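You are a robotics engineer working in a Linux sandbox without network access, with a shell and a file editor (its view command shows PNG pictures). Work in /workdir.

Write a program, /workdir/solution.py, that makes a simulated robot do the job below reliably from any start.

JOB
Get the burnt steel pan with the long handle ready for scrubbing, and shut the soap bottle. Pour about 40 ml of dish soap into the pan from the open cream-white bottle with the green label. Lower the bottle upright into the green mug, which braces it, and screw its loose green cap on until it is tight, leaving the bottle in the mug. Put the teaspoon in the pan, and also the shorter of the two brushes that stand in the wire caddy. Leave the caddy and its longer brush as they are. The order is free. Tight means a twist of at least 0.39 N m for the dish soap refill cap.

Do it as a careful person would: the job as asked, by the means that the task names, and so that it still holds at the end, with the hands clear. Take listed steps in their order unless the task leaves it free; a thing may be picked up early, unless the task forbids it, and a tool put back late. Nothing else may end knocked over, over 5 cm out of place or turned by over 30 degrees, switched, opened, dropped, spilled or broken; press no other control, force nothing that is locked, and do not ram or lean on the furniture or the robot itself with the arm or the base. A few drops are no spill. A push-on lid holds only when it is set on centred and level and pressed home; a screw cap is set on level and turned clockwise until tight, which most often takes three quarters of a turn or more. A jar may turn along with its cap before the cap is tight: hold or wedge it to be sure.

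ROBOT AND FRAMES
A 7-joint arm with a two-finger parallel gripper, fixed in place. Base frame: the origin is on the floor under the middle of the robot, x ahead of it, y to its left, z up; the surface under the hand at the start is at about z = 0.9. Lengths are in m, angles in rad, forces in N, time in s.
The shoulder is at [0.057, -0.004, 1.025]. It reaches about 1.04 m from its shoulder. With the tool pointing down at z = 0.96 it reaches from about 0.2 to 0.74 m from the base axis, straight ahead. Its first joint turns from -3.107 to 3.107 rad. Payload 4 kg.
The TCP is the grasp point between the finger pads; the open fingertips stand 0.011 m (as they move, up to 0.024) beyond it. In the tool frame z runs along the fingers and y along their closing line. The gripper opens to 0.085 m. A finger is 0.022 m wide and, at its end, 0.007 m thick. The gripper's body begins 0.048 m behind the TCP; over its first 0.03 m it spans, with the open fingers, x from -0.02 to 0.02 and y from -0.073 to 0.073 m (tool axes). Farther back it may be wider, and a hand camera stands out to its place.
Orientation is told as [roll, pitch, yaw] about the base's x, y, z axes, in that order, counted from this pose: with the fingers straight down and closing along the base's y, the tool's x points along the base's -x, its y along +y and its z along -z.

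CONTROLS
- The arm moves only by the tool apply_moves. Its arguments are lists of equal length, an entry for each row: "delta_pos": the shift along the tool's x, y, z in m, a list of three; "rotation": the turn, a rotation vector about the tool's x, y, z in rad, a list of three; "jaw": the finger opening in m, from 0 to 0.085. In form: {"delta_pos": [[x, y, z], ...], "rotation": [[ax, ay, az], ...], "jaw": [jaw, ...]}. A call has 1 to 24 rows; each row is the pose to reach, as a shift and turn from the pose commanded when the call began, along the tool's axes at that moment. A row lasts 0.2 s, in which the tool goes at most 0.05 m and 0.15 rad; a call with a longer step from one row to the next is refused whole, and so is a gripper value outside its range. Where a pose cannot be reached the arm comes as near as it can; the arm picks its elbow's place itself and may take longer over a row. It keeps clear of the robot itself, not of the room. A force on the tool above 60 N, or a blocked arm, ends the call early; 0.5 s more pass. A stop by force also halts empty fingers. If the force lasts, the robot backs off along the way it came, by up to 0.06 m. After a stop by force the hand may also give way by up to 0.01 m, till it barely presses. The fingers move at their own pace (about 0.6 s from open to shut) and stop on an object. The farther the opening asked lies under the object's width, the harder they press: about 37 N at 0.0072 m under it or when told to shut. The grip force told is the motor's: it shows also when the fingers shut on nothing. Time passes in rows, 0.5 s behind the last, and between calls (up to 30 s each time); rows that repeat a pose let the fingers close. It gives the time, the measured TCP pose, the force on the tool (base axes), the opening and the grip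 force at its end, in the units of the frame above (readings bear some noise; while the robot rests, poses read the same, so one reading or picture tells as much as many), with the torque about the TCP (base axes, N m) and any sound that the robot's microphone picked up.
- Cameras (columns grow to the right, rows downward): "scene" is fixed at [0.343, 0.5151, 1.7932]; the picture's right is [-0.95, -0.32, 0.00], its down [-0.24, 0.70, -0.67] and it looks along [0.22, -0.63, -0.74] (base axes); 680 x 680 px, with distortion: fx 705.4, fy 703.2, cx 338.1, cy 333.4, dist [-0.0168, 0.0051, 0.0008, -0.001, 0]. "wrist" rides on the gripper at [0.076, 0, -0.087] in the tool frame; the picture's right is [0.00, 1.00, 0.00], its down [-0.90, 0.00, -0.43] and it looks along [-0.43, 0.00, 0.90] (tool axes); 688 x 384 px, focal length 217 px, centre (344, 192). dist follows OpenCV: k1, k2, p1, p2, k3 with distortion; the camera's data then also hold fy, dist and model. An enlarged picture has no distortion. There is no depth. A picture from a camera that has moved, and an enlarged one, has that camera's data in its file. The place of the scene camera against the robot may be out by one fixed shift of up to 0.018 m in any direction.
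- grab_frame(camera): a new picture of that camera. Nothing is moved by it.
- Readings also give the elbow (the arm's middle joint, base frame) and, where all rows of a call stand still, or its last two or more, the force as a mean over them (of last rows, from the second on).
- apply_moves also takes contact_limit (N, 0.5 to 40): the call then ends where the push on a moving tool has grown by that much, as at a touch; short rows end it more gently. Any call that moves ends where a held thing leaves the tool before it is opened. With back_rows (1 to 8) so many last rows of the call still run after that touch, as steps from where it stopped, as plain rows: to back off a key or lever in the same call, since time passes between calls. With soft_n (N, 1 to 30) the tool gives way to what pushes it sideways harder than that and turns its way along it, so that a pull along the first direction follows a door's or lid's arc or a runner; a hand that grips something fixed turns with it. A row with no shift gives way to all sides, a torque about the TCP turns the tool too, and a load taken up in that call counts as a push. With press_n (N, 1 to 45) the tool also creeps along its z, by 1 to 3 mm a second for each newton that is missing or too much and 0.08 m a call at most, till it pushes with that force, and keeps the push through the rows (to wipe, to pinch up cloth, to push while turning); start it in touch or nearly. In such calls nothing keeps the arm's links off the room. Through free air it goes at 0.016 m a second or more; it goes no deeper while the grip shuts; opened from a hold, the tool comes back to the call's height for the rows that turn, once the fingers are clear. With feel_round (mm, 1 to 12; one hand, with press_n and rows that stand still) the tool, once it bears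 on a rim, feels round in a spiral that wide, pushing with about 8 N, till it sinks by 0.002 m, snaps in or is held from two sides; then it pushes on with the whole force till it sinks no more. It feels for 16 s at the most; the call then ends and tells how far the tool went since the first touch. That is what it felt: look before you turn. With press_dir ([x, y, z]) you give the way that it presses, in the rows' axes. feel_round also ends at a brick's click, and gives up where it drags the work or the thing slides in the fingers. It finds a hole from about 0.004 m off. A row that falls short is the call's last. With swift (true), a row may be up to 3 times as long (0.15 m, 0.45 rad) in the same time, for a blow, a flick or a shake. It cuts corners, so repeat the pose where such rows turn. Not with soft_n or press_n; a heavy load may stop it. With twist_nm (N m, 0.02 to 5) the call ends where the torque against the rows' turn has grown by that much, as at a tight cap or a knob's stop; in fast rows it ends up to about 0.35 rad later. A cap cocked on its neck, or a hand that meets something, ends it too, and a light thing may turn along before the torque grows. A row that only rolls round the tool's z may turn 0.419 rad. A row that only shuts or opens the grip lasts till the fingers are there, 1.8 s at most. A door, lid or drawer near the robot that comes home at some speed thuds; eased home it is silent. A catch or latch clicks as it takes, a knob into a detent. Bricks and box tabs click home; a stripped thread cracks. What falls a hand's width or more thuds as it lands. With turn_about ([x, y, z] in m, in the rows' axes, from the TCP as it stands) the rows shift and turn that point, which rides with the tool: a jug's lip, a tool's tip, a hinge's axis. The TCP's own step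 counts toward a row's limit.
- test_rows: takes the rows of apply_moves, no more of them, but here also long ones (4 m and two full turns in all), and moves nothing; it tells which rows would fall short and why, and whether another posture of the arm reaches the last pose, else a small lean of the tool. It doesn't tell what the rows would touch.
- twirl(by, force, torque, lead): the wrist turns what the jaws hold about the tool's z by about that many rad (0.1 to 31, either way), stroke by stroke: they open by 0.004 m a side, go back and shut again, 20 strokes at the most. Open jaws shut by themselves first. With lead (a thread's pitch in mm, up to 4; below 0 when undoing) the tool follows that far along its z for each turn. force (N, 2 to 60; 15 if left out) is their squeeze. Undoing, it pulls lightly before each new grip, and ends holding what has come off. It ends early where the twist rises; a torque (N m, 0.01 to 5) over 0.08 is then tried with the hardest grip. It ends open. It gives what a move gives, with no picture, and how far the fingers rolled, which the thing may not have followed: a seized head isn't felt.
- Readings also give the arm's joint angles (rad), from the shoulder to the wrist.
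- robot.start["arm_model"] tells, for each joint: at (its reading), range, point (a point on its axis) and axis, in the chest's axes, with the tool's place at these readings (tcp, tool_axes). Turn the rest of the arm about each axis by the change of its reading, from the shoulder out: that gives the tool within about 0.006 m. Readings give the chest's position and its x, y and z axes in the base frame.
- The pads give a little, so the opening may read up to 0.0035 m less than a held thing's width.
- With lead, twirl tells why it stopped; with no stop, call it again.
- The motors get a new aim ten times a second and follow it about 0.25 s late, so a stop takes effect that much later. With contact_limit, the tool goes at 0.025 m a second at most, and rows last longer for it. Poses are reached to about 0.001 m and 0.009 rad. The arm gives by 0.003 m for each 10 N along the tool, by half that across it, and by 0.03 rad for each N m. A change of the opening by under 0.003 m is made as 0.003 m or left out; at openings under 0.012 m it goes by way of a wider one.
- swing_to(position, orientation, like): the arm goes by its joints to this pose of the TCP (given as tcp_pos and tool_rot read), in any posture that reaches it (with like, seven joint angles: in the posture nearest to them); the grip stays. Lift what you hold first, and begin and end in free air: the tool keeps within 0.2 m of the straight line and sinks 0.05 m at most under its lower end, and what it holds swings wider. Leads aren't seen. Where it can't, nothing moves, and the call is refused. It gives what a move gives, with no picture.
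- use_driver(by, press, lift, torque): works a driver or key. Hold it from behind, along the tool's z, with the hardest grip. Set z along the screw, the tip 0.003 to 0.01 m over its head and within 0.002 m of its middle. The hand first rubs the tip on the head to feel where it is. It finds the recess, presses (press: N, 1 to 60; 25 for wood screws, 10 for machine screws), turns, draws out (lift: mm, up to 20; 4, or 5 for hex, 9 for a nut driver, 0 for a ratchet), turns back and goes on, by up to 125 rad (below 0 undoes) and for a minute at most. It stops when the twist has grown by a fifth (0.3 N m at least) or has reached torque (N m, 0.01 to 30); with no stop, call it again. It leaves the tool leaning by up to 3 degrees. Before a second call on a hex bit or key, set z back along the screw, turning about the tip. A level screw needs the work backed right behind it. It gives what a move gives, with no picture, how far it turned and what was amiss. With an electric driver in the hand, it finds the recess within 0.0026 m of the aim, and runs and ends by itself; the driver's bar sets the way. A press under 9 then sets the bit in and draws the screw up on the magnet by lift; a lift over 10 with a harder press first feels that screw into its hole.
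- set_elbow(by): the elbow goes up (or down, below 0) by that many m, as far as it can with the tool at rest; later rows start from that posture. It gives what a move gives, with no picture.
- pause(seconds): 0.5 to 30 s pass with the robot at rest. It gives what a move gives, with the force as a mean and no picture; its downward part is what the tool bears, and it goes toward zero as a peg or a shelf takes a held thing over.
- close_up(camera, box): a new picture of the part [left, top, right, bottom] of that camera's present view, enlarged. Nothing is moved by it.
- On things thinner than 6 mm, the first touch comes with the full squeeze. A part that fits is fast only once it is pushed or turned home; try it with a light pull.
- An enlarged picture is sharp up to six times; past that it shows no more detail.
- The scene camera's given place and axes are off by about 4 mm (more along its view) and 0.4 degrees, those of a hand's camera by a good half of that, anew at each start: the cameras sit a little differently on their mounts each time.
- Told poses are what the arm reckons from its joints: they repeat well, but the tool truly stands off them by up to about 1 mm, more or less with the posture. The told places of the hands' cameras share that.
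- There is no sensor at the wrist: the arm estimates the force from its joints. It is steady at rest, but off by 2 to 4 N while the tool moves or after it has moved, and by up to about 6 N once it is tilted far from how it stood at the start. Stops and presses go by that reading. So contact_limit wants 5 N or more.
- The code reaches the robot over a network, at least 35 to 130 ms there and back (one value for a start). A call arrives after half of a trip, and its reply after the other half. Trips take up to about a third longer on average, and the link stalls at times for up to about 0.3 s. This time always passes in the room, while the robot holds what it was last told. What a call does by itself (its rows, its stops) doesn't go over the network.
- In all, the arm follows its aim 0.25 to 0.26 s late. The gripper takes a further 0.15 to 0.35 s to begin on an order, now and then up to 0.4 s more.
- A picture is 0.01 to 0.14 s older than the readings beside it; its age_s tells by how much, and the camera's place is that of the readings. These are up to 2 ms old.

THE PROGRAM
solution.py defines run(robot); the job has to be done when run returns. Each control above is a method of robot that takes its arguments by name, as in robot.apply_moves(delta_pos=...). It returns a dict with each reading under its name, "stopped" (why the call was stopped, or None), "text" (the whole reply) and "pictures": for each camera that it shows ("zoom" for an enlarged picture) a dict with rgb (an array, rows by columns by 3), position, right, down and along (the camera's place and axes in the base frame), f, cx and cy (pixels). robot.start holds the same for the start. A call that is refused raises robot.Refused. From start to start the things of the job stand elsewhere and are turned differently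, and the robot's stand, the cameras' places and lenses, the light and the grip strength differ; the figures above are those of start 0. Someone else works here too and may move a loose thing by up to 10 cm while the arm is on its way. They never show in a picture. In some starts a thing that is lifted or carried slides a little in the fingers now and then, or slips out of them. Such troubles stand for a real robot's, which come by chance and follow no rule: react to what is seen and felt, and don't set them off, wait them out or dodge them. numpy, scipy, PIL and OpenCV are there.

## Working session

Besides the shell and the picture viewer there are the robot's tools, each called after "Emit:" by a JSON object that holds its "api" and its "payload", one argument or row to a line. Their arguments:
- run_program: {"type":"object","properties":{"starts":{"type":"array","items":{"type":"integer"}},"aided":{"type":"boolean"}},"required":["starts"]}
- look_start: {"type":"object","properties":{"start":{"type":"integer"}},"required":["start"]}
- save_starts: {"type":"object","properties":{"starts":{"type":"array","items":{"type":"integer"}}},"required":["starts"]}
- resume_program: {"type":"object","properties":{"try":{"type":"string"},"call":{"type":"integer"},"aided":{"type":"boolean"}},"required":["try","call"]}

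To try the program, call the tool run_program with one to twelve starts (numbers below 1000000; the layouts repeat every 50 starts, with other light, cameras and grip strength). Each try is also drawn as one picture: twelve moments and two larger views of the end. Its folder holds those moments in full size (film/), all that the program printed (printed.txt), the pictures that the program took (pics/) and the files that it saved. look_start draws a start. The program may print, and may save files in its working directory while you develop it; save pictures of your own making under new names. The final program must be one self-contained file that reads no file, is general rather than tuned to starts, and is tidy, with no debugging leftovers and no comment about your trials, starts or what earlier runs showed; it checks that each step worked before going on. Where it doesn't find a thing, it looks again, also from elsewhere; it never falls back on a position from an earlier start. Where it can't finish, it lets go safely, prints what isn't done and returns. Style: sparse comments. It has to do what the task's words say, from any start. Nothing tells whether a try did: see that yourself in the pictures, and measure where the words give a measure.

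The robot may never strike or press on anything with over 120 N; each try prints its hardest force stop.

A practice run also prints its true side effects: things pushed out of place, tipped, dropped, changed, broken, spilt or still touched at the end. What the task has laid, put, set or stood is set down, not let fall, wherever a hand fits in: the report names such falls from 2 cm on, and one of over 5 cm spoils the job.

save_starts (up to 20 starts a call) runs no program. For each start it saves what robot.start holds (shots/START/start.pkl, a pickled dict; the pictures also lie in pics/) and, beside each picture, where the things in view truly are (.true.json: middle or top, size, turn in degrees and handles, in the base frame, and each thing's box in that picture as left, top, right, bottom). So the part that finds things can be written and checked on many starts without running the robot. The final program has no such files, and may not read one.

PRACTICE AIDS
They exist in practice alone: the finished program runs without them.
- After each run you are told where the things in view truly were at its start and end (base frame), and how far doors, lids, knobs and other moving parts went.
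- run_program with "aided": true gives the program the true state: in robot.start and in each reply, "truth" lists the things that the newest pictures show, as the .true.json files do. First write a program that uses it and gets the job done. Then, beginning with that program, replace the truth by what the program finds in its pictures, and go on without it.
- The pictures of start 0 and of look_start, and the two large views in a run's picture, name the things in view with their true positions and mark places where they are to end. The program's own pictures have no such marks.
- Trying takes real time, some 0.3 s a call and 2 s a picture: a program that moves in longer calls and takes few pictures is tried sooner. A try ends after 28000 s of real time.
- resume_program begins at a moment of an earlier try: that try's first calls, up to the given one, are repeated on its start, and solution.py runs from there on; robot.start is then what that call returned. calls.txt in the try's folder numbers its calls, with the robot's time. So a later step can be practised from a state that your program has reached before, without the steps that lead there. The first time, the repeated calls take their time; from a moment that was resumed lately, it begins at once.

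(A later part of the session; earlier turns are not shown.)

Emit:
{"api": "run_program", "payload": {
  "starts": [441,442,443,444,445,446,447,448,449,432],
  "aided": true
}}

```text
start 441: the program ran to its end; ended at 374 s after 220 calls; force stops 0; side effects: none; picture: runs/040_start441/film.png
truly, at the start (base frame, m): dish soap refill bottle middle [0.661, -0.024, 0.995], turned -62.0 degrees; burnt milk pan middle [0.874, -0.236, 0.949], turned -72.0 degrees; used mug middle [0.414, -0.367, 0.947], turned -77.0 degrees; used teaspoon middle [0.636, -0.169, 0.907], turned 46.0 degrees; coconut fibre pot brush middle [0.812, 0.235, 1.004], turned 130.0 degrees
truly, at the end (base frame, m): dish soap refill bottle middle [0.409, -0.35, 1.002], turned 176.0 degrees; burnt milk pan middle [0.874, -0.236, 0.949], turned -71.0 degrees; used mug middle [0.412, -0.368, 0.947], turned -82.0 degrees; used teaspoon middle [0.859, -0.188, 0.945], turned 161.0 degrees; coconut fibre pot brush middle [0.867, -0.161, 0.958], turned 118.0 degrees; soap pump middle [0.841, 0.127, 1.051], slid to -0.0 (shut 0.0, open 0.011); pump collar middle [0.848, 0.127, 0.985], turned -91.0 degrees; soap dispenser middle [0.848, 0.127, 0.98], turned -91.0 degrees; clip jaw middle [0.772, 0.167, 0.924], turned to -0.0 degrees (shut -20.0, open 24.0); wire hanging clip middle [0.796, 0.167, 0.935], turned -90.0 degrees; greasy dinner plate middle [0.625, -0.42, 0.912], turned -90.0 degrees; dish soap refill cap middle [0.409, -0.35, 1.092], turned -137.0 degrees; wooden dish brush middle [0.86, 0.241, 1.03], turned 145.0 degrees; wire sink caddy middle [0.855, 0.185, 0.958], turned -90.0 degrees; striped knitted scrubber middle [0.779, 0.17, 0.86], its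 own corners [[0.776, 0.213, 0.813], [0.777, 0.138, 0.805], [0.785, 0.127, 0.906], [0.778, 0.201, 0.914]], 14% lying open; used teacup middle [0.85, -0.515, 0.931], turned -60.0 degrees
truly, parts that move: cutlery unit drawer slides from 0 (shut) to 565 (open) mm: 0 at the start, 0 to 0 on the way, 0 at the end; soap pump slides from 0 (shut) to 11 (open) mm: -0 at the start, -0 to -0 on the way, -0 at the end; clip jaw turns from -20 (shut) to 24 (open) degrees: -0 at the start, -0 to -0 on the way, -0 at the end; tap lever turns from 0 (shut) to 18 (open) degrees: 0 at the start, 0 to 0 on the way, 0 at the end; tap heat hub turns from 0 (shut) to 70 (open) degrees: -0 at the start, -0 to -0 on the way, -0 at the end; tap spout turns from 0 (shut) to 55 (open) degrees: 0 at the start, 0 to 0 on the way, 0 at the end
standing 295.1 0.0
dose -1 105 3.7 34 292.0 256.4 True
dose -1 49 3.3 5 255.7 246.2 True
hollow 0.32 None
cap on [ 0.1  1.1 -9.6] [ 0.5 -0.  26.9]
twists [ 0.   -0.05 -0.09 -0.01 -0.01  0.04  0.  ] 10
twists [0.37 0.32 0.37 0.52 0.42 0.44 0.47] 25

start 442: the program ran to its end; ended at 447 s after 253 calls; force stops 0; side effects: none; picture: runs/040_start442/film.png
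truly, at the start (base frame, m): dish soap refill bottle middle [0.553, -0.072, 0.995], turned 91.0 degrees; burnt milk pan middle [0.763, -0.075, 0.949], turned 90.0 degrees; used mug middle [0.348, -0.043, 0.947], turned 172.0 degrees; used teaspoon middle [0.508, -0.206, 0.907], turned -125.0 degrees; coconut fibre pot brush middle [0.763, 0.235, 1.004], turned 130.0 degrees; dish soap refill cap middle [0.48, -0.05, 0.909], turned -90.0 degrees
truly, at the end (base frame, m): dish soap refill bottle middle [0.368, -0.044, 1.002], turned 65.0 degrees; burnt milk pan middle [0.763, -0.075, 0.949], turned 90.0 degrees; used mug middle [0.35, -0.041, 0.947], turned 168.0 degrees; used teaspoon middle [0.767, -0.175, 0.945], turned 168.0 degrees; coconut fibre pot brush middle [0.774, -0.145, 0.957], turned 119.0 degrees; soap pump middle [0.791, 0.127, 1.051], slid to -0.0 (shut 0.0, open 0.011); pump collar middle [0.798, 0.127, 0.985], turned -91.0 degrees; soap dispenser middle [0.798, 0.127, 0.98], turned -91.0 degrees; dish soap refill cap middle [0.368, -0.044, 1.092], turned -7.0 degrees; wire hanging clip middle [0.747, 0.168, 0.935], turned -90.0 degrees; clip jaw middle [0.723, 0.167, 0.924], turned to -0.0 degrees (shut -20.0, open 24.0); greasy dinner plate middle [0.575, -0.42, 0.912], turned -90.0 degrees; wire sink caddy middle [0.805, 0.185, 0.958], turned -90.0 degrees; wooden dish brush middle [0.81, 0.241, 1.03], turned 145.0 degrees; striped knitted scrubber middle [0.729, 0.17, 0.86], its own corners [[0.726, 0.213, 0.813], [0.727, 0.138, 0.805], [0.735, 0.127, 0.906], [0.728, 0.202, 0.915]], 14% lying open; used teacup middle [0.8, -0.515, 0.931], turned -60.0 degrees
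truly, parts that move: tap spout turns from 0 (shut) to 55 (open) degrees: 0 at the start, 0 to 0 on the way, 0 at the end; soap pump slides from 0 (shut) to 11 (open) mm: -0 at the start, -0 to -0 on the way, -0 at the end; cutlery unit drawer slides from 0 (shut) to 565 (open) mm: 0 at the start, 0 to 0 on the way, 0 at the end; clip jaw turns from -20 (shut) to 24 (open) degrees: -0 at the start, -0 to -0 on the way, -0 at the end; tap lever turns from 0 (shut) to 18 (open) degrees: 0 at the start, 0 to 0 on the way, 0 at the end; tap heat hub turns from 0 (shut) to 70 (open) degrees: -0 at the start, -0 to -0 on the way, -0 at the end
standing 296.4 0.0
dose -1 101 4.3 35 295.8 267.2 True
dose -1 60 4.3 11 267.8 257.6 True
dose -1 41 2.7 2 257.6 251.3 False
TROUBLE soap the dose is not measured out 
standing 257.0 39.4
hollow 0.28 None
cap on [ 0.1  0.5 -9.6] [-1.5 -0.  27.1]
twists [0.04 0.12 0.1  0.03 0.04 0.2  0.04] 10
twists [0.55 0.53 0.56 0.49 0.6  0.56 0.58] 18

start 443: the program ran to its end; ended at 390 s after 223 calls; force stops 0; side effects: none; picture: runs/040_start443/film.png
truly, at the start (base frame, m): dish soap refill bottle middle [0.657, -0.086, 0.995], turned -16.0 degrees; burnt milk pan middle [0.86, -0.295, 0.949], turned -84.0 degrees; used mug middle [0.314, -0.2, 0.947], turned 122.0 degrees; used teaspoon middle [0.626, -0.256, 0.907], turned 34.0 degrees; coconut fibre pot brush middle [0.813, 0.185, 1.004], turned 130.0 degrees; dish soap refill cap middle [0.53, -0.1, 0.909], turned -90.0 degrees; tap spout middle [0.723, 0.368, 1.193], turned to 0.0 degrees (shut 0.0, open 55.0)
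truly, at the end (base frame, m): dish soap refill bottle middle [0.326, -0.215, 1.002], turned -70.0 degrees; burnt milk pan middle [0.86, -0.295, 0.949], turned -84.0 degrees; used mug middle [0.317, -0.2, 0.947], turned 119.0 degrees; used teaspoon middle [0.875, -0.242, 0.946], turned -176.0 degrees; coconut fibre pot brush middle [0.869, -0.212, 0.961], turned 104.0 degrees; soap pump middle [0.841, 0.078, 1.051], slid to -0.0 (shut 0.0, open 0.011); pump collar middle [0.848, 0.077, 0.985], turned -91.0 degrees; soap dispenser middle [0.848, 0.077, 0.98], turned -91.0 degrees; wire hanging clip middle [0.797, 0.118, 0.935], turned -90.0 degrees; clip jaw middle [0.772, 0.117, 0.924], turned to -0.0 degrees (shut -20.0, open 24.0); greasy dinner plate middle [0.625, -0.47, 0.912], turned -90.0 degrees; wooden dish brush middle [0.86, 0.192, 1.03], turned 145.0 degrees; wire sink caddy middle [0.855, 0.135, 0.958], turned -90.0 degrees; dish soap refill cap middle [0.326, -0.215, 1.092], turned -70.0 degrees; striped knitted scrubber middle [0.779, 0.12, 0.86], its own corners [[0.776, 0.163, 0.813], [0.778, 0.087, 0.805], [0.785, 0.077, 0.906], [0.777, 0.151, 0.914]], 14% lying open; used teacup middle [0.85, -0.565, 0.931], turned -60.0 degrees
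truly, parts that move: tap spout turns from 0 (shut) to 55 (open) degrees: 0 at the start, 0 to 0 on the way, 0 at the end; cutlery unit drawer slides from 0 (shut) to 565 (open) mm: 0 at the start, 0 to 0 on the way, 0 at the end; soap pump slides from 0 (shut) to 11 (open) mm: -0 at the start, -0 to -0 on the way, -0 at the end; clip jaw turns from -20 (shut) to 24 (open) degrees: -0 at the start, -0 to -0 on the way, -0 at the end; tap lever turns from 0 (shut) to 18 (open) degrees: 0 at the start, 0 to 0 on the way, 0 at the end; tap heat hub turns from 0 (shut) to 70 (open) degrees: -0 at the start, -0 to -0 on the way, -0 at the end
standing 298.3 0.0
dose -1 107 3.5 35 298.9 262.1 True
dose -1 37 4.7 3 261.5 257.6 True
hollow 0.31 None
cap on [-0.3 -0.1 -9.8] [-0.4 -0.  27. ]
twists [0.22 0.01 0.14 0.05 0.14 0.11 0.2 ] 11
twists [0.35 0.81 0.52 0.5  0.58 0.38 0.53] 19

start 444: the program ran to its end; ended at 516 s after 336 calls; force stops 0; side effects: none; picture: runs/040_start444/film.png
truly, at the start (base frame, m): dish soap refill bottle middle [0.708, -0.056, 0.995], turned -11.0 degrees; burnt milk pan middle [0.859, -0.11, 0.949], turned -78.0 degrees; used mug middle [0.274, -0.137, 0.947], turned 170.0 degrees; used teaspoon middle [0.623, -0.15, 0.907], turned -6.0 degrees; coconut fibre pot brush middle [0.812, 0.235, 1.004], turned 130.0 degrees; dish soap refill cap middle [0.53, -0.05, 0.909], turned -90.0 degrees
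truly, at the end (base frame, m): dish soap refill bottle middle [0.292, -0.141, 1.002], turned -54.0 degrees; burnt milk pan middle [0.859, -0.11, 0.949], turned -78.0 degrees; used mug middle [0.275, -0.137, 0.947], turned 166.0 degrees; used teaspoon middle [0.853, -0.055, 0.944], turned 6.0 degrees; coconut fibre pot brush middle [0.857, -0.026, 0.96], turned 125.0 degrees; soap pump middle [0.841, 0.127, 1.051], slid to -0.0 (shut 0.0, open 0.011); pump collar middle [0.848, 0.127, 0.985], turned -91.0 degrees; soap dispenser middle [0.848, 0.127, 0.98], turned -91.0 degrees; wooden dish brush middle [0.86, 0.241, 1.03], turned 145.0 degrees; wire hanging clip middle [0.797, 0.168, 0.935], turned -90.0 degrees; clip jaw middle [0.772, 0.167, 0.924], turned to -0.0 degrees (shut -20.0, open 24.0); wire sink caddy middle [0.855, 0.185, 0.958], turned -90.0 degrees; striped knitted scrubber middle [0.779, 0.17, 0.86], its own corners [[0.776, 0.213, 0.813], [0.778, 0.138, 0.805], [0.785, 0.127, 0.906], [0.777, 0.201, 0.914]], 14% lying open; wooden chopping board middle [0.931, 0.31, 1.093], turned -90.0 degrees; tap lever middle [0.832, 0.33, 1.033], turned to 0.0 degrees (shut 0.0, open 18.0); tap heat hub middle [0.82, 0.355, 0.997], turned to -0.0 degrees (shut 0.0, open 70.0)
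truly, parts that move: cutlery unit drawer slides from 0 (shut) to 565 (open) mm: 0 at the start, 0 to 0 on the way, 0 at the end; soap pump slides from 0 (shut) to 11 (open) mm: -0 at the start, -0 to -0 on the way, -0 at the end; clip jaw turns from -20 (shut) to 24 (open) degrees: -0 at the start, -0 to -0 on the way, -0 at the end; tap lever turns from 0 (shut) to 18 (open) degrees: 0 at the start, 0 to 0 on the way, 0 at the end; tap heat hub turns from 0 (shut) to 70 (open) degrees: -0 at the start, -0 to -0 on the way, -0 at the end; tap spout turns from 0 (shut) to 55 (open) degrees: 0 at the start, 0 to 0 on the way, 0 at the end
standing 293.9 0.0
dose 1 106 3.5 34 292.0 256.4 True
dose 1 43 4.7 5 256.4 251.9 False
TROUBLE soap the dose is not measured out 
standing 258.3 35.6
dose 1 34 4.7 2 253.8 251.3 True
hollow 0.31 None
JUMP 157 cap/set_cap/lift cap [0.53, -0.051, 0.909] [0.51, -0.042, 0.909] 0
TROUBLE cap the cap did not come up with the hand stopped in row 4: the held thing left the tool; the commande
hollow 0.21 None
cap on [-0.2  0.1 -9.3] [ 0.2  0.  27. ]
twists [0.14 0.19 0.15 0.09 0.13 0.15 0.5 ] 11
twists [0.2  0.55 0.54 0.69 0.61 0.47 0.63] 19
TROUBLE spoon the spoon did not come up with the hand stopped in row 4: the held thing left the tool; the commande

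start 445: the program ran to its end; ended at 392 s after 207 calls; force stops 0; side effects: none; picture: runs/040_start445/film.png
truly, at the start (base frame, m): dish soap refill bottle middle [0.607, -0.24, 0.995], turned 42.0 degrees; burnt milk pan middle [0.763, -0.175, 0.949], turned 90.0 degrees; used mug middle [0.299, -0.399, 0.947], turned -87.0 degrees; used teaspoon middle [0.51, -0.34, 0.907], turned -10.0 degrees; coconut fibre pot brush middle [0.763, 0.135, 1.004], turned 130.0 degrees; dish soap refill cap middle [0.48, -0.15, 0.909], turned -90.0 degrees; tap spout middle [0.673, 0.318, 1.193], turned to 0.0 degrees (shut 0.0, open 55.0); clip jaw middle [0.723, 0.066, 0.924], turned to -0.0 degrees (shut -20.0, open 24.0); soap pump middle [0.791, 0.026, 1.051], slid to -0.0 (shut 0.0, open 0.011)
truly, at the end (base frame, m): dish soap refill bottle middle [0.297, -0.382, 1.002], turned -10.0 degrees; burnt milk pan middle [0.763, -0.175, 0.949], turned 90.0 degrees; used mug middle [0.298, -0.399, 0.947], turned -90.0 degrees; used teaspoon middle [0.765, -0.275, 0.945], turned 160.0 degrees; coconut fibre pot brush middle [0.774, -0.247, 0.957], turned 111.0 degrees; soap pump middle [0.791, 0.028, 1.051], slid to -0.0 (shut 0.0, open 0.011); pump collar middle [0.798, 0.027, 0.985], turned -91.0 degrees; soap dispenser middle [0.798, 0.027, 0.98], turned -91.0 degrees; wire hanging clip middle [0.747, 0.068, 0.935], turned -90.0 degrees; clip jaw middle [0.723, 0.067, 0.924], turned to -0.0 degrees (shut -20.0, open 24.0); wire sink caddy middle [0.805, 0.085, 0.958], turned -90.0 degrees; greasy dinner plate middle [0.575, -0.52, 0.912], turned -90.0 degrees; wooden dish brush middle [0.81, 0.141, 1.03], turned 145.0 degrees;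 striped knitted scrubber middle [0.729, 0.07, 0.86], its own corners [[0.726, 0.114, 0.813], [0.728, 0.038, 0.805], [0.735, 0.027, 0.906], [0.727, 0.102, 0.914]], 14% lying open; used teacup middle [0.8, -0.615, 0.931], turned -60.0 degrees; dish soap refill cap middle [0.297, -0.382, 1.092], turned -75.0 degrees
truly, parts that move: tap spout turns from 0 (shut) to 55 (open) degrees: 0 at the start, 0 to 0 on the way, 0 at the end; clip jaw turns from -20 (shut) to 24 (open) degrees: -0 at the start, -0 to -0 on the way, -0 at the end; soap pump slides from 0 (shut) to 11 (open) mm: -0 at the start, -0 to -0 on the way, -0 at the end; tap lever turns from 0 (shut) to 18 (open) degrees: 0 at the start, 0 to 0 on the way, 0 at the end; tap heat hub turns from 0 (shut) to 70 (open) degrees: -0 at the start, -0 to -0 on the way, -0 at the end
standing 297.0 0.0
dose -1 103 3.9 34 298.3 265.3 True
dose -1 50 4.7 7 265.3 257.6 True
hollow 0.28 None
cap on [ 0.1  0.5 -9.8] [ 0.9  0.  27.2]
twists [0.04 0.09 0.08 0.05 0.11 0.22 0.12] 11
twists [0.25 0.51 0.63 0.81 0.72 0.61 0.69] 18

start 446: the program ran to its end; ended at 356 s after 201 calls; force stops 0; side effects: none; picture: runs/040_start446/film.png
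truly, at the start (base frame, m): dish soap refill bottle middle [0.589, -0.211, 0.995], turned 81.0 degrees; burnt milk pan middle [0.805, -0.142, 0.949], turned 96.0 degrees; used mug middle [0.28, -0.326, 0.947], turned -74.0 degrees; used teaspoon middle [0.617, -0.134, 0.907], turned -179.0 degrees; coconut fibre pot brush middle [0.762, 0.185, 1.004], turned 130.0 degrees; dish soap refill cap middle [0.48, -0.1, 0.909], turned -90.0 degrees
truly, at the end (base frame, m): dish soap refill bottle middle [0.273, -0.31, 1.002], turned 24.0 degrees; burnt milk pan middle [0.805, -0.142, 0.949], turned 96.0 degrees; used mug middle [0.278, -0.328, 0.947], turned -76.0 degrees; used teaspoon middle [0.821, -0.243, 0.947], turned 164.0 degrees; coconut fibre pot brush middle [0.824, -0.212, 0.957], turned 113.0 degrees; soap pump middle [0.791, 0.078, 1.051], slid to -0.0 (shut 0.0, open 0.011); pump collar middle [0.798, 0.078, 0.985], turned -92.0 degrees; soap dispenser middle [0.798, 0.078, 0.98], turned -92.0 degrees; wire hanging clip middle [0.747, 0.119, 0.935], turned -90.0 degrees; clip jaw middle [0.723, 0.118, 0.924], turned to -0.0 degrees (shut -20.0, open 24.0); wooden dish brush middle [0.811, 0.192, 1.03], turned 145.0 degrees; wire sink caddy middle [0.806, 0.135, 0.958], turned -90.0 degrees; greasy dinner plate middle [0.575, -0.47, 0.912], turned -90.0 degrees; used teacup middle [0.8, -0.565, 0.931], turned -60.0 degrees
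truly, parts that move: soap pump slides from 0 (shut) to 11 (open) mm: -0 at the start, -0 to -0 on the way, -0 at the end; tap spout turns from 0 (shut) to 55 (open) degrees: 0 at the start, 0 to 0 on the way, 0 at the end; cutlery unit drawer slides from 0 (shut) to 565 (open) mm: 0 at the start, 0 to 0 on the way, 0 at the end; clip jaw turns from -20 (shut) to 24 (open) degrees: -0 at the start, -0 to -0 on the way, -0 at the end; tap lever turns from 0 (shut) to 18 (open) degrees: 0 at the start, 0 to 0 on the way, 0 at the end; tap heat hub turns from 0 (shut) to 70 (open) degrees: -0 at the start, -0 to -0 on the way, -0 at the end
standing 294.5 0.0
dose 1 106 3.5 34 295.8 256.4 True
hollow 0.32 None
cap on [-0.3  1.  -9.5] [ 0.4  0.  26.9]
twists [0.13 0.14 0.16 0.02 0.05 0.07 0.11] 11
twists [0.27 0.52 0.57 0.55 0.49 0.54 0.42] 19

start 447: the program ran to its end; ended at 389 s after 225 calls; force stops 0; side effects: none; picture: runs/040_start447/film.png
truly, at the start (base frame, m): dish soap refill bottle middle [0.555, -0.077, 0.995], turned -19.0 degrees; burnt milk pan middle [0.763, -0.075, 0.949], turned 90.0 degrees; used mug middle [0.254, -0.298, 0.947], turned 120.0 degrees; used teaspoon middle [0.606, -0.224, 0.907], turned -166.0 degrees; coconut fibre pot brush middle [0.762, 0.235, 1.004], turned 130.0 degrees; dish soap refill cap middle [0.48, -0.05, 0.909], turned -90.0 degrees
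truly, at the end (base frame, m): dish soap refill bottle middle [0.263, -0.314, 1.002], turned -92.0 degrees; burnt milk pan middle [0.763, -0.075, 0.949], turned 90.0 degrees; used mug middle [0.255, -0.298, 0.947], turned 117.0 degrees; used teaspoon middle [0.767, -0.178, 0.946], turned 164.0 degrees; coconut fibre pot brush middle [0.773, -0.145, 0.957], turned 121.0 degrees; soap pump middle [0.791, 0.128, 1.051], slid to -0.0 (shut 0.0, open 0.011); pump collar middle [0.798, 0.128, 0.985], turned -91.0 degrees; soap dispenser middle [0.798, 0.128, 0.98], turned -91.0 degrees; wire hanging clip middle [0.747, 0.168, 0.935], turned -90.0 degrees; clip jaw middle [0.722, 0.167, 0.924], turned to -0.0 degrees (shut -20.0, open 24.0); greasy dinner plate middle [0.575, -0.42, 0.912], turned -90.0 degrees; wire sink caddy middle [0.805, 0.185, 0.958], turned -90.0 degrees; striped knitted scrubber middle [0.729, 0.171, 0.86], its own corners [[0.726, 0.214, 0.813], [0.728, 0.138, 0.805], [0.735, 0.128, 0.906], [0.727, 0.202, 0.914]], 13% lying open; used teacup middle [0.8, -0.515, 0.931], turned -60.0 degrees
truly, parts that move: tap spout turns from 0 (shut) to 55 (open) degrees: 0 at the start, 0 to 0 on the way, 0 at the end; cutlery unit drawer slides from 0 (shut) to 565 (open) mm: 0 at the start, 0 to 0 on the way, 0 at the end; soap pump slides from 0 (shut) to 11 (open) mm: -0 at the start, -0 to -0 on the way, -0 at the end; clip jaw turns from -20 (shut) to 24 (open) degrees: -0 at the start, -0 to -0 on the way, -0 at the end; tap lever turns from 0 (shut) to 18 (open) degrees: 0 at the start, 0 to 0 on the way, 0 at the end; tap heat hub turns from 0 (shut) to 70 (open) degrees: -0 at the start, -0 to -0 on the way, -0 at the end
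standing 298.3 0.0
dose -1 99 4.7 35 297.7 269.7 True
dose -1 62 4.3 11 270.4 258.9 True
hollow 0.3 None
cap on [ 0.5 -0.  -9.8] [ 0.2 -0.  26.6]
twists [ 0.17  0.04 -0.06 -0.06 -0.05 -0.15  0.01] 10
twists [0.5  0.29 0.44 0.58 0.42 0.34 0.59] 18

start 448: the program ran to its end; ended at 444 s after 253 calls; force stops 0; side effects: none; picture: runs/040_start448/film.png
truly, at the start (base frame, m): dish soap refill bottle middle [0.567, -0.132, 0.995], turned 51.0 degrees; burnt milk pan middle [0.813, -0.075, 0.949], turned 90.0 degrees; used mug middle [0.317, -0.089, 0.947], turned 91.0 degrees; used teaspoon middle [0.56, -0.24, 0.907], turned -10.0 degrees; coconut fibre pot brush middle [0.813, 0.235, 1.004], turned 130.0 degrees; dish soap refill cap middle [0.53, -0.05, 0.909], turned -90.0 degrees
truly, at the end (base frame, m): dish soap refill bottle middle [0.318, -0.106, 1.002], turned 25.0 degrees; burnt milk pan middle [0.813, -0.075, 0.949], turned 90.0 degrees; used mug middle [0.319, -0.088, 0.947], turned 88.0 degrees; used teaspoon middle [0.82, -0.175, 0.946], turned 170.0 degrees; coconut fibre pot brush middle [0.823, -0.145, 0.957], turned 122.0 degrees; soap pump middle [0.841, 0.128, 1.051], slid to -0.0 (shut 0.0, open 0.011); pump collar middle [0.848, 0.128, 0.985], turned -91.0 degrees; soap dispenser middle [0.848, 0.128, 0.98], turned -91.0 degrees; wire hanging clip middle [0.797, 0.168, 0.935], turned -90.0 degrees; clip jaw middle [0.773, 0.167, 0.924], turned to -0.0 degrees (shut -20.0, open 24.0); greasy dinner plate middle [0.625, -0.42, 0.912], turned -90.0 degrees; wooden dish brush middle [0.86, 0.241, 1.03], turned 145.0 degrees; wire sink caddy middle [0.855, 0.185, 0.958], turned -90.0 degrees; used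 teacup middle [0.85, -0.515, 0.931], turned -60.0 degrees; striped knitted scrubber middle [0.779, 0.171, 0.86], its own corners [[0.776, 0.214, 0.813], [0.778, 0.138, 0.805], [0.785, 0.128, 0.906], [0.777, 0.202, 0.914]], 13% lying open
truly, parts that move: tap spout turns from 0 (shut) to 55 (open) degrees: 0 at the start, 0 to 0 on the way, 0 at the end; cutlery unit drawer slides from 0 (shut) to 565 (open) mm: 0 at the start, 0 to 0 on the way, 0 at the end; soap pump slides from 0 (shut) to 11 (open) mm: -0 at the start, -0 to -0 on the way, -0 at the end; clip jaw turns from -20 (shut) to 24 (open) degrees: -0 at the start, -0 to -0 on the way, -0 at the end; tap lever turns from 0 (shut) to 18 (open) degrees: 0 at the start, 0 to 0 on the way, 0 at the end; tap heat hub turns from 0 (shut) to 70 (open) degrees: -0 at the start, -0 to -0 on the way, -0 at the end
standing 293.9 0.0
dose -1 107 3.3 34 294.5 250.0 False
TROUBLE soap the dose is not measured out 
standing 258.9 34.9
dose -1 41 3.9 3 263.4 254.5 True
hollow 0.29 None
cap on [-0.4 -0.3 -9.8] [ 0.7  0.  26.5]
twists [0.11 0.14 0.11 0.13 0.08 0.1  0.11] 10
twists [0.33 0.58 0.5  0.66 0.51 0.49 0.58] 18

start 449: the program ran to its end; ended at 418 s after 249 calls; force stops 0; side effects: none; picture: runs/040_start449/film.png
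truly, at the start (base frame, m): dish soap refill bottle middle [0.559, -0.124, 0.995], turned -54.0 degrees; burnt milk pan middle [0.763, -0.175, 0.949], turned 90.0 degrees; used mug middle [0.209, -0.205, 0.947], turned -84.0 degrees; used teaspoon middle [0.474, -0.286, 0.907], turned -99.0 degrees; coconut fibre pot brush middle [0.763, 0.135, 1.004], turned 130.0 degrees; dish soap refill cap middle [0.48, -0.15, 0.909], turned -90.0 degrees
truly, at the end (base frame, m): dish soap refill bottle middle [0.205, -0.189, 1.002], turned -110.0 degrees; burnt milk pan middle [0.763, -0.175, 0.949], turned 90.0 degrees; used mug middle [0.206, -0.206, 0.947], turned -87.0 degrees; used teaspoon middle [0.766, -0.276, 0.945], turned 161.0 degrees; coconut fibre pot brush middle [0.774, -0.247, 0.957], turned 109.0 degrees; soap pump middle [0.791, 0.028, 1.051], slid to -0.0 (shut 0.0, open 0.011); pump collar middle [0.798, 0.028, 0.985], turned -91.0 degrees; soap dispenser middle [0.798, 0.028, 0.98], turned -91.0 degrees; wire hanging clip middle [0.747, 0.068, 0.935], turned -90.0 degrees; clip jaw middle [0.723, 0.067, 0.924], turned to -0.0 degrees (shut -20.0, open 24.0); wire sink caddy middle [0.805, 0.085, 0.958], turned -90.0 degrees; greasy dinner plate middle [0.575, -0.52, 0.912], turned -90.0 degrees; wooden dish brush middle [0.81, 0.141, 1.03], turned 145.0 degrees; striped knitted scrubber middle [0.729, 0.07, 0.86], its own corners [[0.726, 0.113, 0.813], [0.728, 0.038, 0.805], [0.735, 0.027, 0.906], [0.727, 0.102, 0.914]], 14% lying open; used teacup middle [0.8, -0.615, 0.931], turned -60.0 degrees
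truly, parts that move: tap spout turns from 0 (shut) to 55 (open) degrees: 0 at the start, 0 to 0 on the way, 0 at the end; soap pump slides from 0 (shut) to 11 (open) mm: -0 at the start, -0 to -0 on the way, -0 at the end; clip jaw turns from -20 (shut) to 24 (open) degrees: -0 at the start, -0 to -0 on the way, -0 at the end; cutlery unit drawer slides from 0 (shut) to 565 (open) mm: 0 at the start, 0 to 0 on the way, 0 at the end; tap lever turns from 0 (shut) to 18 (open) degrees: 0 at the start, 0 to 0 on the way, 0 at the end; tap heat hub turns from 0 (shut) to 70 (open) degrees: -0 at the start, -0 to -0 on the way, -0 at the end
standing 297.0 0.0
dose -1 98 4.7 34 290.1 254.5 True
dose -1 53 2.5 5 254.5 248.1 True
hollow 0.3 None
TROUBLE cap the cap did not come up with the hand stopped in row 4: the held thing left the tool; the commande
hollow 0.3 None
cap on [ 0.2 -0.2 -9.7] [ 1.1  0.  21.5]
twists [ 0.04 -0.3  -0.04  0.03  0.1   0.17 -0.07] 10
twists [0.47 0.49 0.25 0.42 0.37 0.4  0.43] 18

start 432: the program ran to its end; ended at 389 s after 225 calls; force stops 0; side effects: none; picture: runs/040_start432/film.png
truly, at the start (base frame, m): dish soap refill bottle middle [0.672, -0.126, 0.995], turned 125.0 degrees; burnt milk pan middle [0.877, -0.239, 0.949], turned -80.0 degrees; used mug middle [0.366, -0.36, 0.947], turned 88.0 degrees; used teaspoon middle [0.647, -0.264, 0.907], turned 38.0 degrees; coconut fibre pot brush middle [0.813, 0.135, 1.004], turned 130.0 degrees
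truly, at the end (base frame, m): dish soap refill bottle middle [0.366, -0.376, 1.002], turned 60.0 degrees; burnt milk pan middle [0.877, -0.239, 0.949], turned -80.0 degrees; used mug middle [0.368, -0.359, 0.947], turned 85.0 degrees; used teaspoon middle [0.879, -0.177, 0.945], turned 173.0 degrees; coconut fibre pot brush middle [0.875, -0.151, 0.959], turned 155.0 degrees; soap pump middle [0.841, 0.028, 1.051], slid to -0.0 (shut 0.0, open 0.011); pump collar middle [0.848, 0.028, 0.985], turned -91.0 degrees; soap dispenser middle [0.848, 0.028, 0.98], turned -91.0 degrees; wooden dish brush middle [0.86, 0.142, 1.03], turned 145.0 degrees; wire hanging clip middle [0.797, 0.068, 0.935], turned -90.0 degrees; clip jaw middle [0.773, 0.067, 0.924], turned to -0.0 degrees (shut -20.0, open 24.0); wire sink caddy middle [0.855, 0.085, 0.958], turned -90.0 degrees; striped knitted scrubber middle [0.779, 0.071, 0.86], its own corners [[0.776, 0.114, 0.813], [0.777, 0.038, 0.805], [0.785, 0.028, 0.906], [0.777, 0.102, 0.914]], 14% lying open; wooden chopping board middle [0.931, 0.21, 1.093], turned -90.0 degrees; tap lever middle [0.832, 0.23, 1.033], turned to 0.0 degrees (shut 0.0, open 18.0); tap heat hub middle [0.82, 0.255, 0.997], turned to -0.0 degrees (shut 0.0, open 70.0)
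truly, parts that move: tap spout turns from 0 (shut) to 55 (open) degrees: 0 at the start, 0 to 0 on the way, 0 at the end; soap pump slides from 0 (shut) to 11 (open) mm: -0 at the start, -0 to -0 on the way, -0 at the end; clip jaw turns from -20 (shut) to 24 (open) degrees: -0 at the start, -0 to -0 on the way, -0 at the end; tap lever turns from 0 (shut) to 18 (open) degrees: 0 at the start, 0 to 0 on the way, 0 at the end; tap heat hub turns from 0 (shut) to 70 (open) degrees: -0 at the start, -0 to -0 on the way, -0 at the end
standing 295.8 0.0
dose 1 105 3.7 34 293.2 261.5 True
dose 1 58 3.5 8 258.3 248.1 True
hollow 0.32 None
cap on [ 0.6  0.7 -9.6] [ 1.5 -0.  27.1]
twists [0.12 0.07 0.19 0.07 0.13 0.13 0.1 ] 10
twists [0.44 0.69 0.58 0.59 0.6  0.55 0.7 ] 18
```

```bash
cd /workdir/dev; ls; wc -l src/*.py; grep -n "log(\|say(" src/*.py | wc -l; cat src/a_base.py
```

```text
__pycache__
bx.sh
collect.py
common.py
data.py
dbg.py
e1.py
e2.py
e3.py
e4.py
e5.py
e6.py
e7.py
e8.py
ed.py
ex_tight.txt
fake.py
fake_more.py
kin0.py
l.py
lg.sh
lib0.py
pv.py
pw.py
r1.py
r2.py
r3.py
r4.py
r5.py
r6.py
r7.py
rec.py
res.py
sh.py
src
src_old
stub.py
sv.py
t.py
t1.py
t10.py
t11.py
t12.py
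t13.py
t14.py
t15.py
t2.py
t3.py
t4.py
t5.py
t6.py
t7.py
t8.py
t9.py
tc.py
tcal.py
tcapon.py
tk.py
tlev.py
tm.py
tplan.py
tprof.py
trel.py
tunw.py
tw.sh
x1.py
x2.py
x3.py
   172 src/a_base.py
   274 src/b_arm.py
   147 src/c_cam.py
   203 src/d_a_score.py
   266 src/d_fit.py
   343 src/e_eyes.py
   173 src/f_plan.py
   418 src/g_job.py
  1996 total
27
"""Soap the pan, cap the bottle in the mug, and lay the teaspoon and the short brush in the pan."""
import contextlib
import itertools

import cv2
import numpy as np
from scipy import ndimage, optimize, signal
from scipy.spatial.transform import Rotation

UP = np.array([0.0, 0.0, 1.0])
DOWNWARD = np.diag([-1.0, 1.0, -1.0])
NOTHING = np.zeros((0, 4))
COUNTER = 0.9
OPEN, PALM = 0.085, 0.051

# Sizes of the things; heights count from each thing's foot.
BOTTLE_R, BOTTLE_H, SHOULDER_H, NECK_R, NECK_H, BOTTLE_WALL = 0.033, 0.19, 0.1335, 0.0145, 0.1715, 0.0012
MUG_R, MUG_H, MUG_FLOOR = 0.040, 0.094, 0.007
CAP_R, CAP_H, CAPPED_H = 0.0183, 0.0175, 0.196
PAN_R, PAN_H, PAN_FLOOR, PAN_FLOOR_R, PAN_REACH = 0.069, 0.068, 0.004, 0.063, 0.215
SPOON_L, BRUSH_L = 0.14, 0.164
BRUSH_R, BRUSH_GRIP_H, BRUSH_HEAD_H, LONG_HEAD_H = 0.0085, 0.101, 0.153, 0.21

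# The soap runs at RUNNINESS times the cube of what stands over the lip (ml and s).
# Of the level's fall right after a dose, the share FILM is still on the bottle's wall.
DOSE, LEEWAY, FILM, RUNNINESS = 40.0, 3.5, 0.07, 1.5e-5
BOTTLE_GRIP_H, BOTTLE_TILT, CARRY_H = 0.118, 0.9, 0.125
CAP_SLANT, STROKE, PRESS, TIGHT = 0.27, 2.8, 54.5, 0.39
JAWS = {"bottle": OPEN, "cap": 0.052, "spoon": 0.026, "brush": 0.038}
WIDTHS = {"bottle": 0.065, "cap": 0.036, "spoon": 0.0075, "brush": 0.016}


class Trouble(Exception):
    """A step did not work out."""


def unit(v):
    v = np.asarray(v, float)
    return v / np.linalg.norm(v, axis=-1, keepdims=True)


def heading(azimuth):
    return np.stack([np.cos(azimuth), np.sin(azimuth), np.zeros_like(azimuth)], -1)


def azimuth_of(v):
    return float(np.arctan2(v[1], v[0]))


def wrap(angle):
    return (angle + np.pi) % (2 * np.pi) - np.pi


def above(p, height=0.0):
    return np.array([p[0], p[1], COUNTER + height])


def apart(p, q):
    return float(np.hypot(p[0] - q[0], p[1] - q[1]))


def turn(rotvec):
    return cv2.Rodrigues(np.array(rotvec, float))[0]


def turn_of(R):
    return Rotation.from_matrix(R).as_rotvec()


def turn_between(a, b):
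    axis = np.cross(a, b)
    return turn(axis * np.arctan2(np.linalg.norm(axis), a @ b) / (np.linalg.norm(axis) + 1e-12))


def tool_axes(azimuth, tilt=0.0, roll=0.0):
    """Fingers tilted from straight down toward the azimuth, with the camera on that side."""
    return turn(azimuth * UP) @ turn([0, -tilt, 0]) @ DOWNWARD @ turn([0, 0, np.pi + roll])


def ring(count):
    return heading(np.arange(count) * 2 * np.pi / count)


def ramp(x, low, high):
    return np.clip((x - low) / (high - low), 0.0, 1.0)


def fingertip(jaw):
    """How far the fingertips stand beyond the TCP at this opening."""
    return float(np.interp(jaw, [0.0, 0.025, 0.045, 0.065, OPEN], [0.024, 0.024, 0.022, 0.018, 0.011]))


def beads(a, b, radius, count):
    """Spheres (x, y, z, radius) along a line."""
    return np.c_[np.linspace(a, b, count), np.full(count, radius)]


def hand_spheres(jaw):
    half = jaw / 2
    parts = [beads([0, 0, -0.10], [0, 0, -0.13], 0.039, 3), beads([0, 0, -0.16], [0, 0, -0.31], 0.047, 6),
             beads([0.066, -0.028, -0.155], [0.066, 0.028, -0.155], 0.026, 3),
             [[0.083, 0, -0.099, 0.028], [-0.052, 0, -0.092, 0.027]]]
    for side in (-1, 1):
        knuckle = side * (0.033 + 0.5 * half)
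        parts += [beads([0, side * (half + 0.003), fingertip(jaw) - 0.011], [0, side * (half + 0.006), -0.015], 0.011, 3),
                  beads([0, side * (half + 0.012), -0.028], [0, knuckle, -0.048], 0.017, 3),
                  beads([0, knuckle, -0.066], [0, side * 0.012, -0.072], 0.022, 3)]
    return np.vstack(parts)


class Kinematics:
    def __init__(self, start):
        model = start["arm_model"]
        origin, axes = np.array(start["chest position"]), np.array(start["chest axes"])
        self.at = np.array(model["at"])
        self.low, self.high = np.array(model["range"]).T
        self.points = np.array(model["point"]) @ axes + origin
        self.axes = unit(np.array(model["axis"]) @ axes)
        self.tcp = np.array(model["tcp"]) @ axes + origin
        self.tool = Rotation.from_matrix((np.array(model["tool_axes"]) @ axes).T).as_matrix()
        self.shoulder = np.array([*self.points[0, :2], self.points[1, 2]])
        self.upper, self.fore, self.hand = np.linalg.norm(np.diff([*self.points[1::2], self.tcp], axis=0), axis=1)

    def forward(self, q):
        """The TCP, the tool's axes, and a point and the axis of each joint."""
        R, shift = np.eye(3), np.zeros(3)
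        points, axes = np.empty((7, 3)), np.empty((7, 3))
        for i in range(7):
            points[i], axes[i] = R @ self.points[i] + shift, R @ self.axes[i]
            R = R @ turn(self.axes[i] * (q[i] - self.at[i]))
            shift = points[i] - R @ self.points[i]
        return R @ self.tcp + shift, R @ self.tool, points, axes

    def follow(self, q, p, R):
        """The posture that reaches the pose from a nearby posture, or None."""
        for k in range(25):
            tcp, tool, points, axes = self.forward(q)
            error = np.r_[p - tcp, 0.3 * turn_of(R @ tool.T)]
            if k > 3 and np.linalg.norm(error) < 5e-4:
                return q
            J = np.vstack([np.cross(axes, tcp - points).T, 0.3 * axes.T])
            inverse = J.T @ np.linalg.inv(J @ J.T + 1e-4 * np.eye(6))
            ease = np.clip(self.low + 0.4 - q, 0, None) - np.clip(q - self.high + 0.4, 0, None)
            ease[2] -= 0.2 * q[2]
            step = inverse @ error + (k < 3) * (np.eye(7) - inverse @ J) @ ease
            q = np.clip(q + step * min(1.0, 0.4 / (np.abs(step).max() + 1e-9)), self.low, self.high)
        return None

    def solve(self, p, R):
        """An elbow-up posture, with the wrist bent downward where its joints have room for that, or None."""
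        wrist = p - self.hand * R[:, 2] - self.shoulder
        span = np.linalg.norm(wrist)
        bend = (span ** 2 - self.upper ** 2 - self.fore ** 2) / (2 * self.upper * self.fore)
        if not -0.9 < bend < 0.995:
            return None
        q = np.zeros(7)
        q[0], q[3] = azimuth_of(wrist), np.arccos(bend)
        q[1] = np.arccos(wrist[2] / span) - np.arctan2(self.fore * np.sin(q[3]), self.upper + self.fore * bend)
        _, tool, _, axes = self.forward(q)
        basis = np.array([np.cross(axes[5], axes[4]), axes[5], axes[4]])
        M = basis @ R @ tool.T @ basis.T
        a, b, c = np.arctan2(M[1, 2], M[0, 2]), np.arccos(np.clip(M[2, 2], -1, 1)), np.arctan2(M[2, 1], -M[2, 0])
        c *= np.sign(axes[4] @ axes[6])
        found = [self.follow(np.r_[q[:4], seed], p, R) for seed in ([a, b, c], [wrap(a + np.pi), -b, wrap(c + np.pi)])]
        return max((q for q in found if q is not None), default=None,
                   key=lambda q: min((self.high - np.abs(q))[4::2].min(), 0.6) + 0.1 * (q[5] > 0))

    def margin(self, q):
        return float(min((q - self.low).min(), (self.high - q).min()))

    def radial(self, p):
        return azimuth_of(p - self.shoulder)
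```

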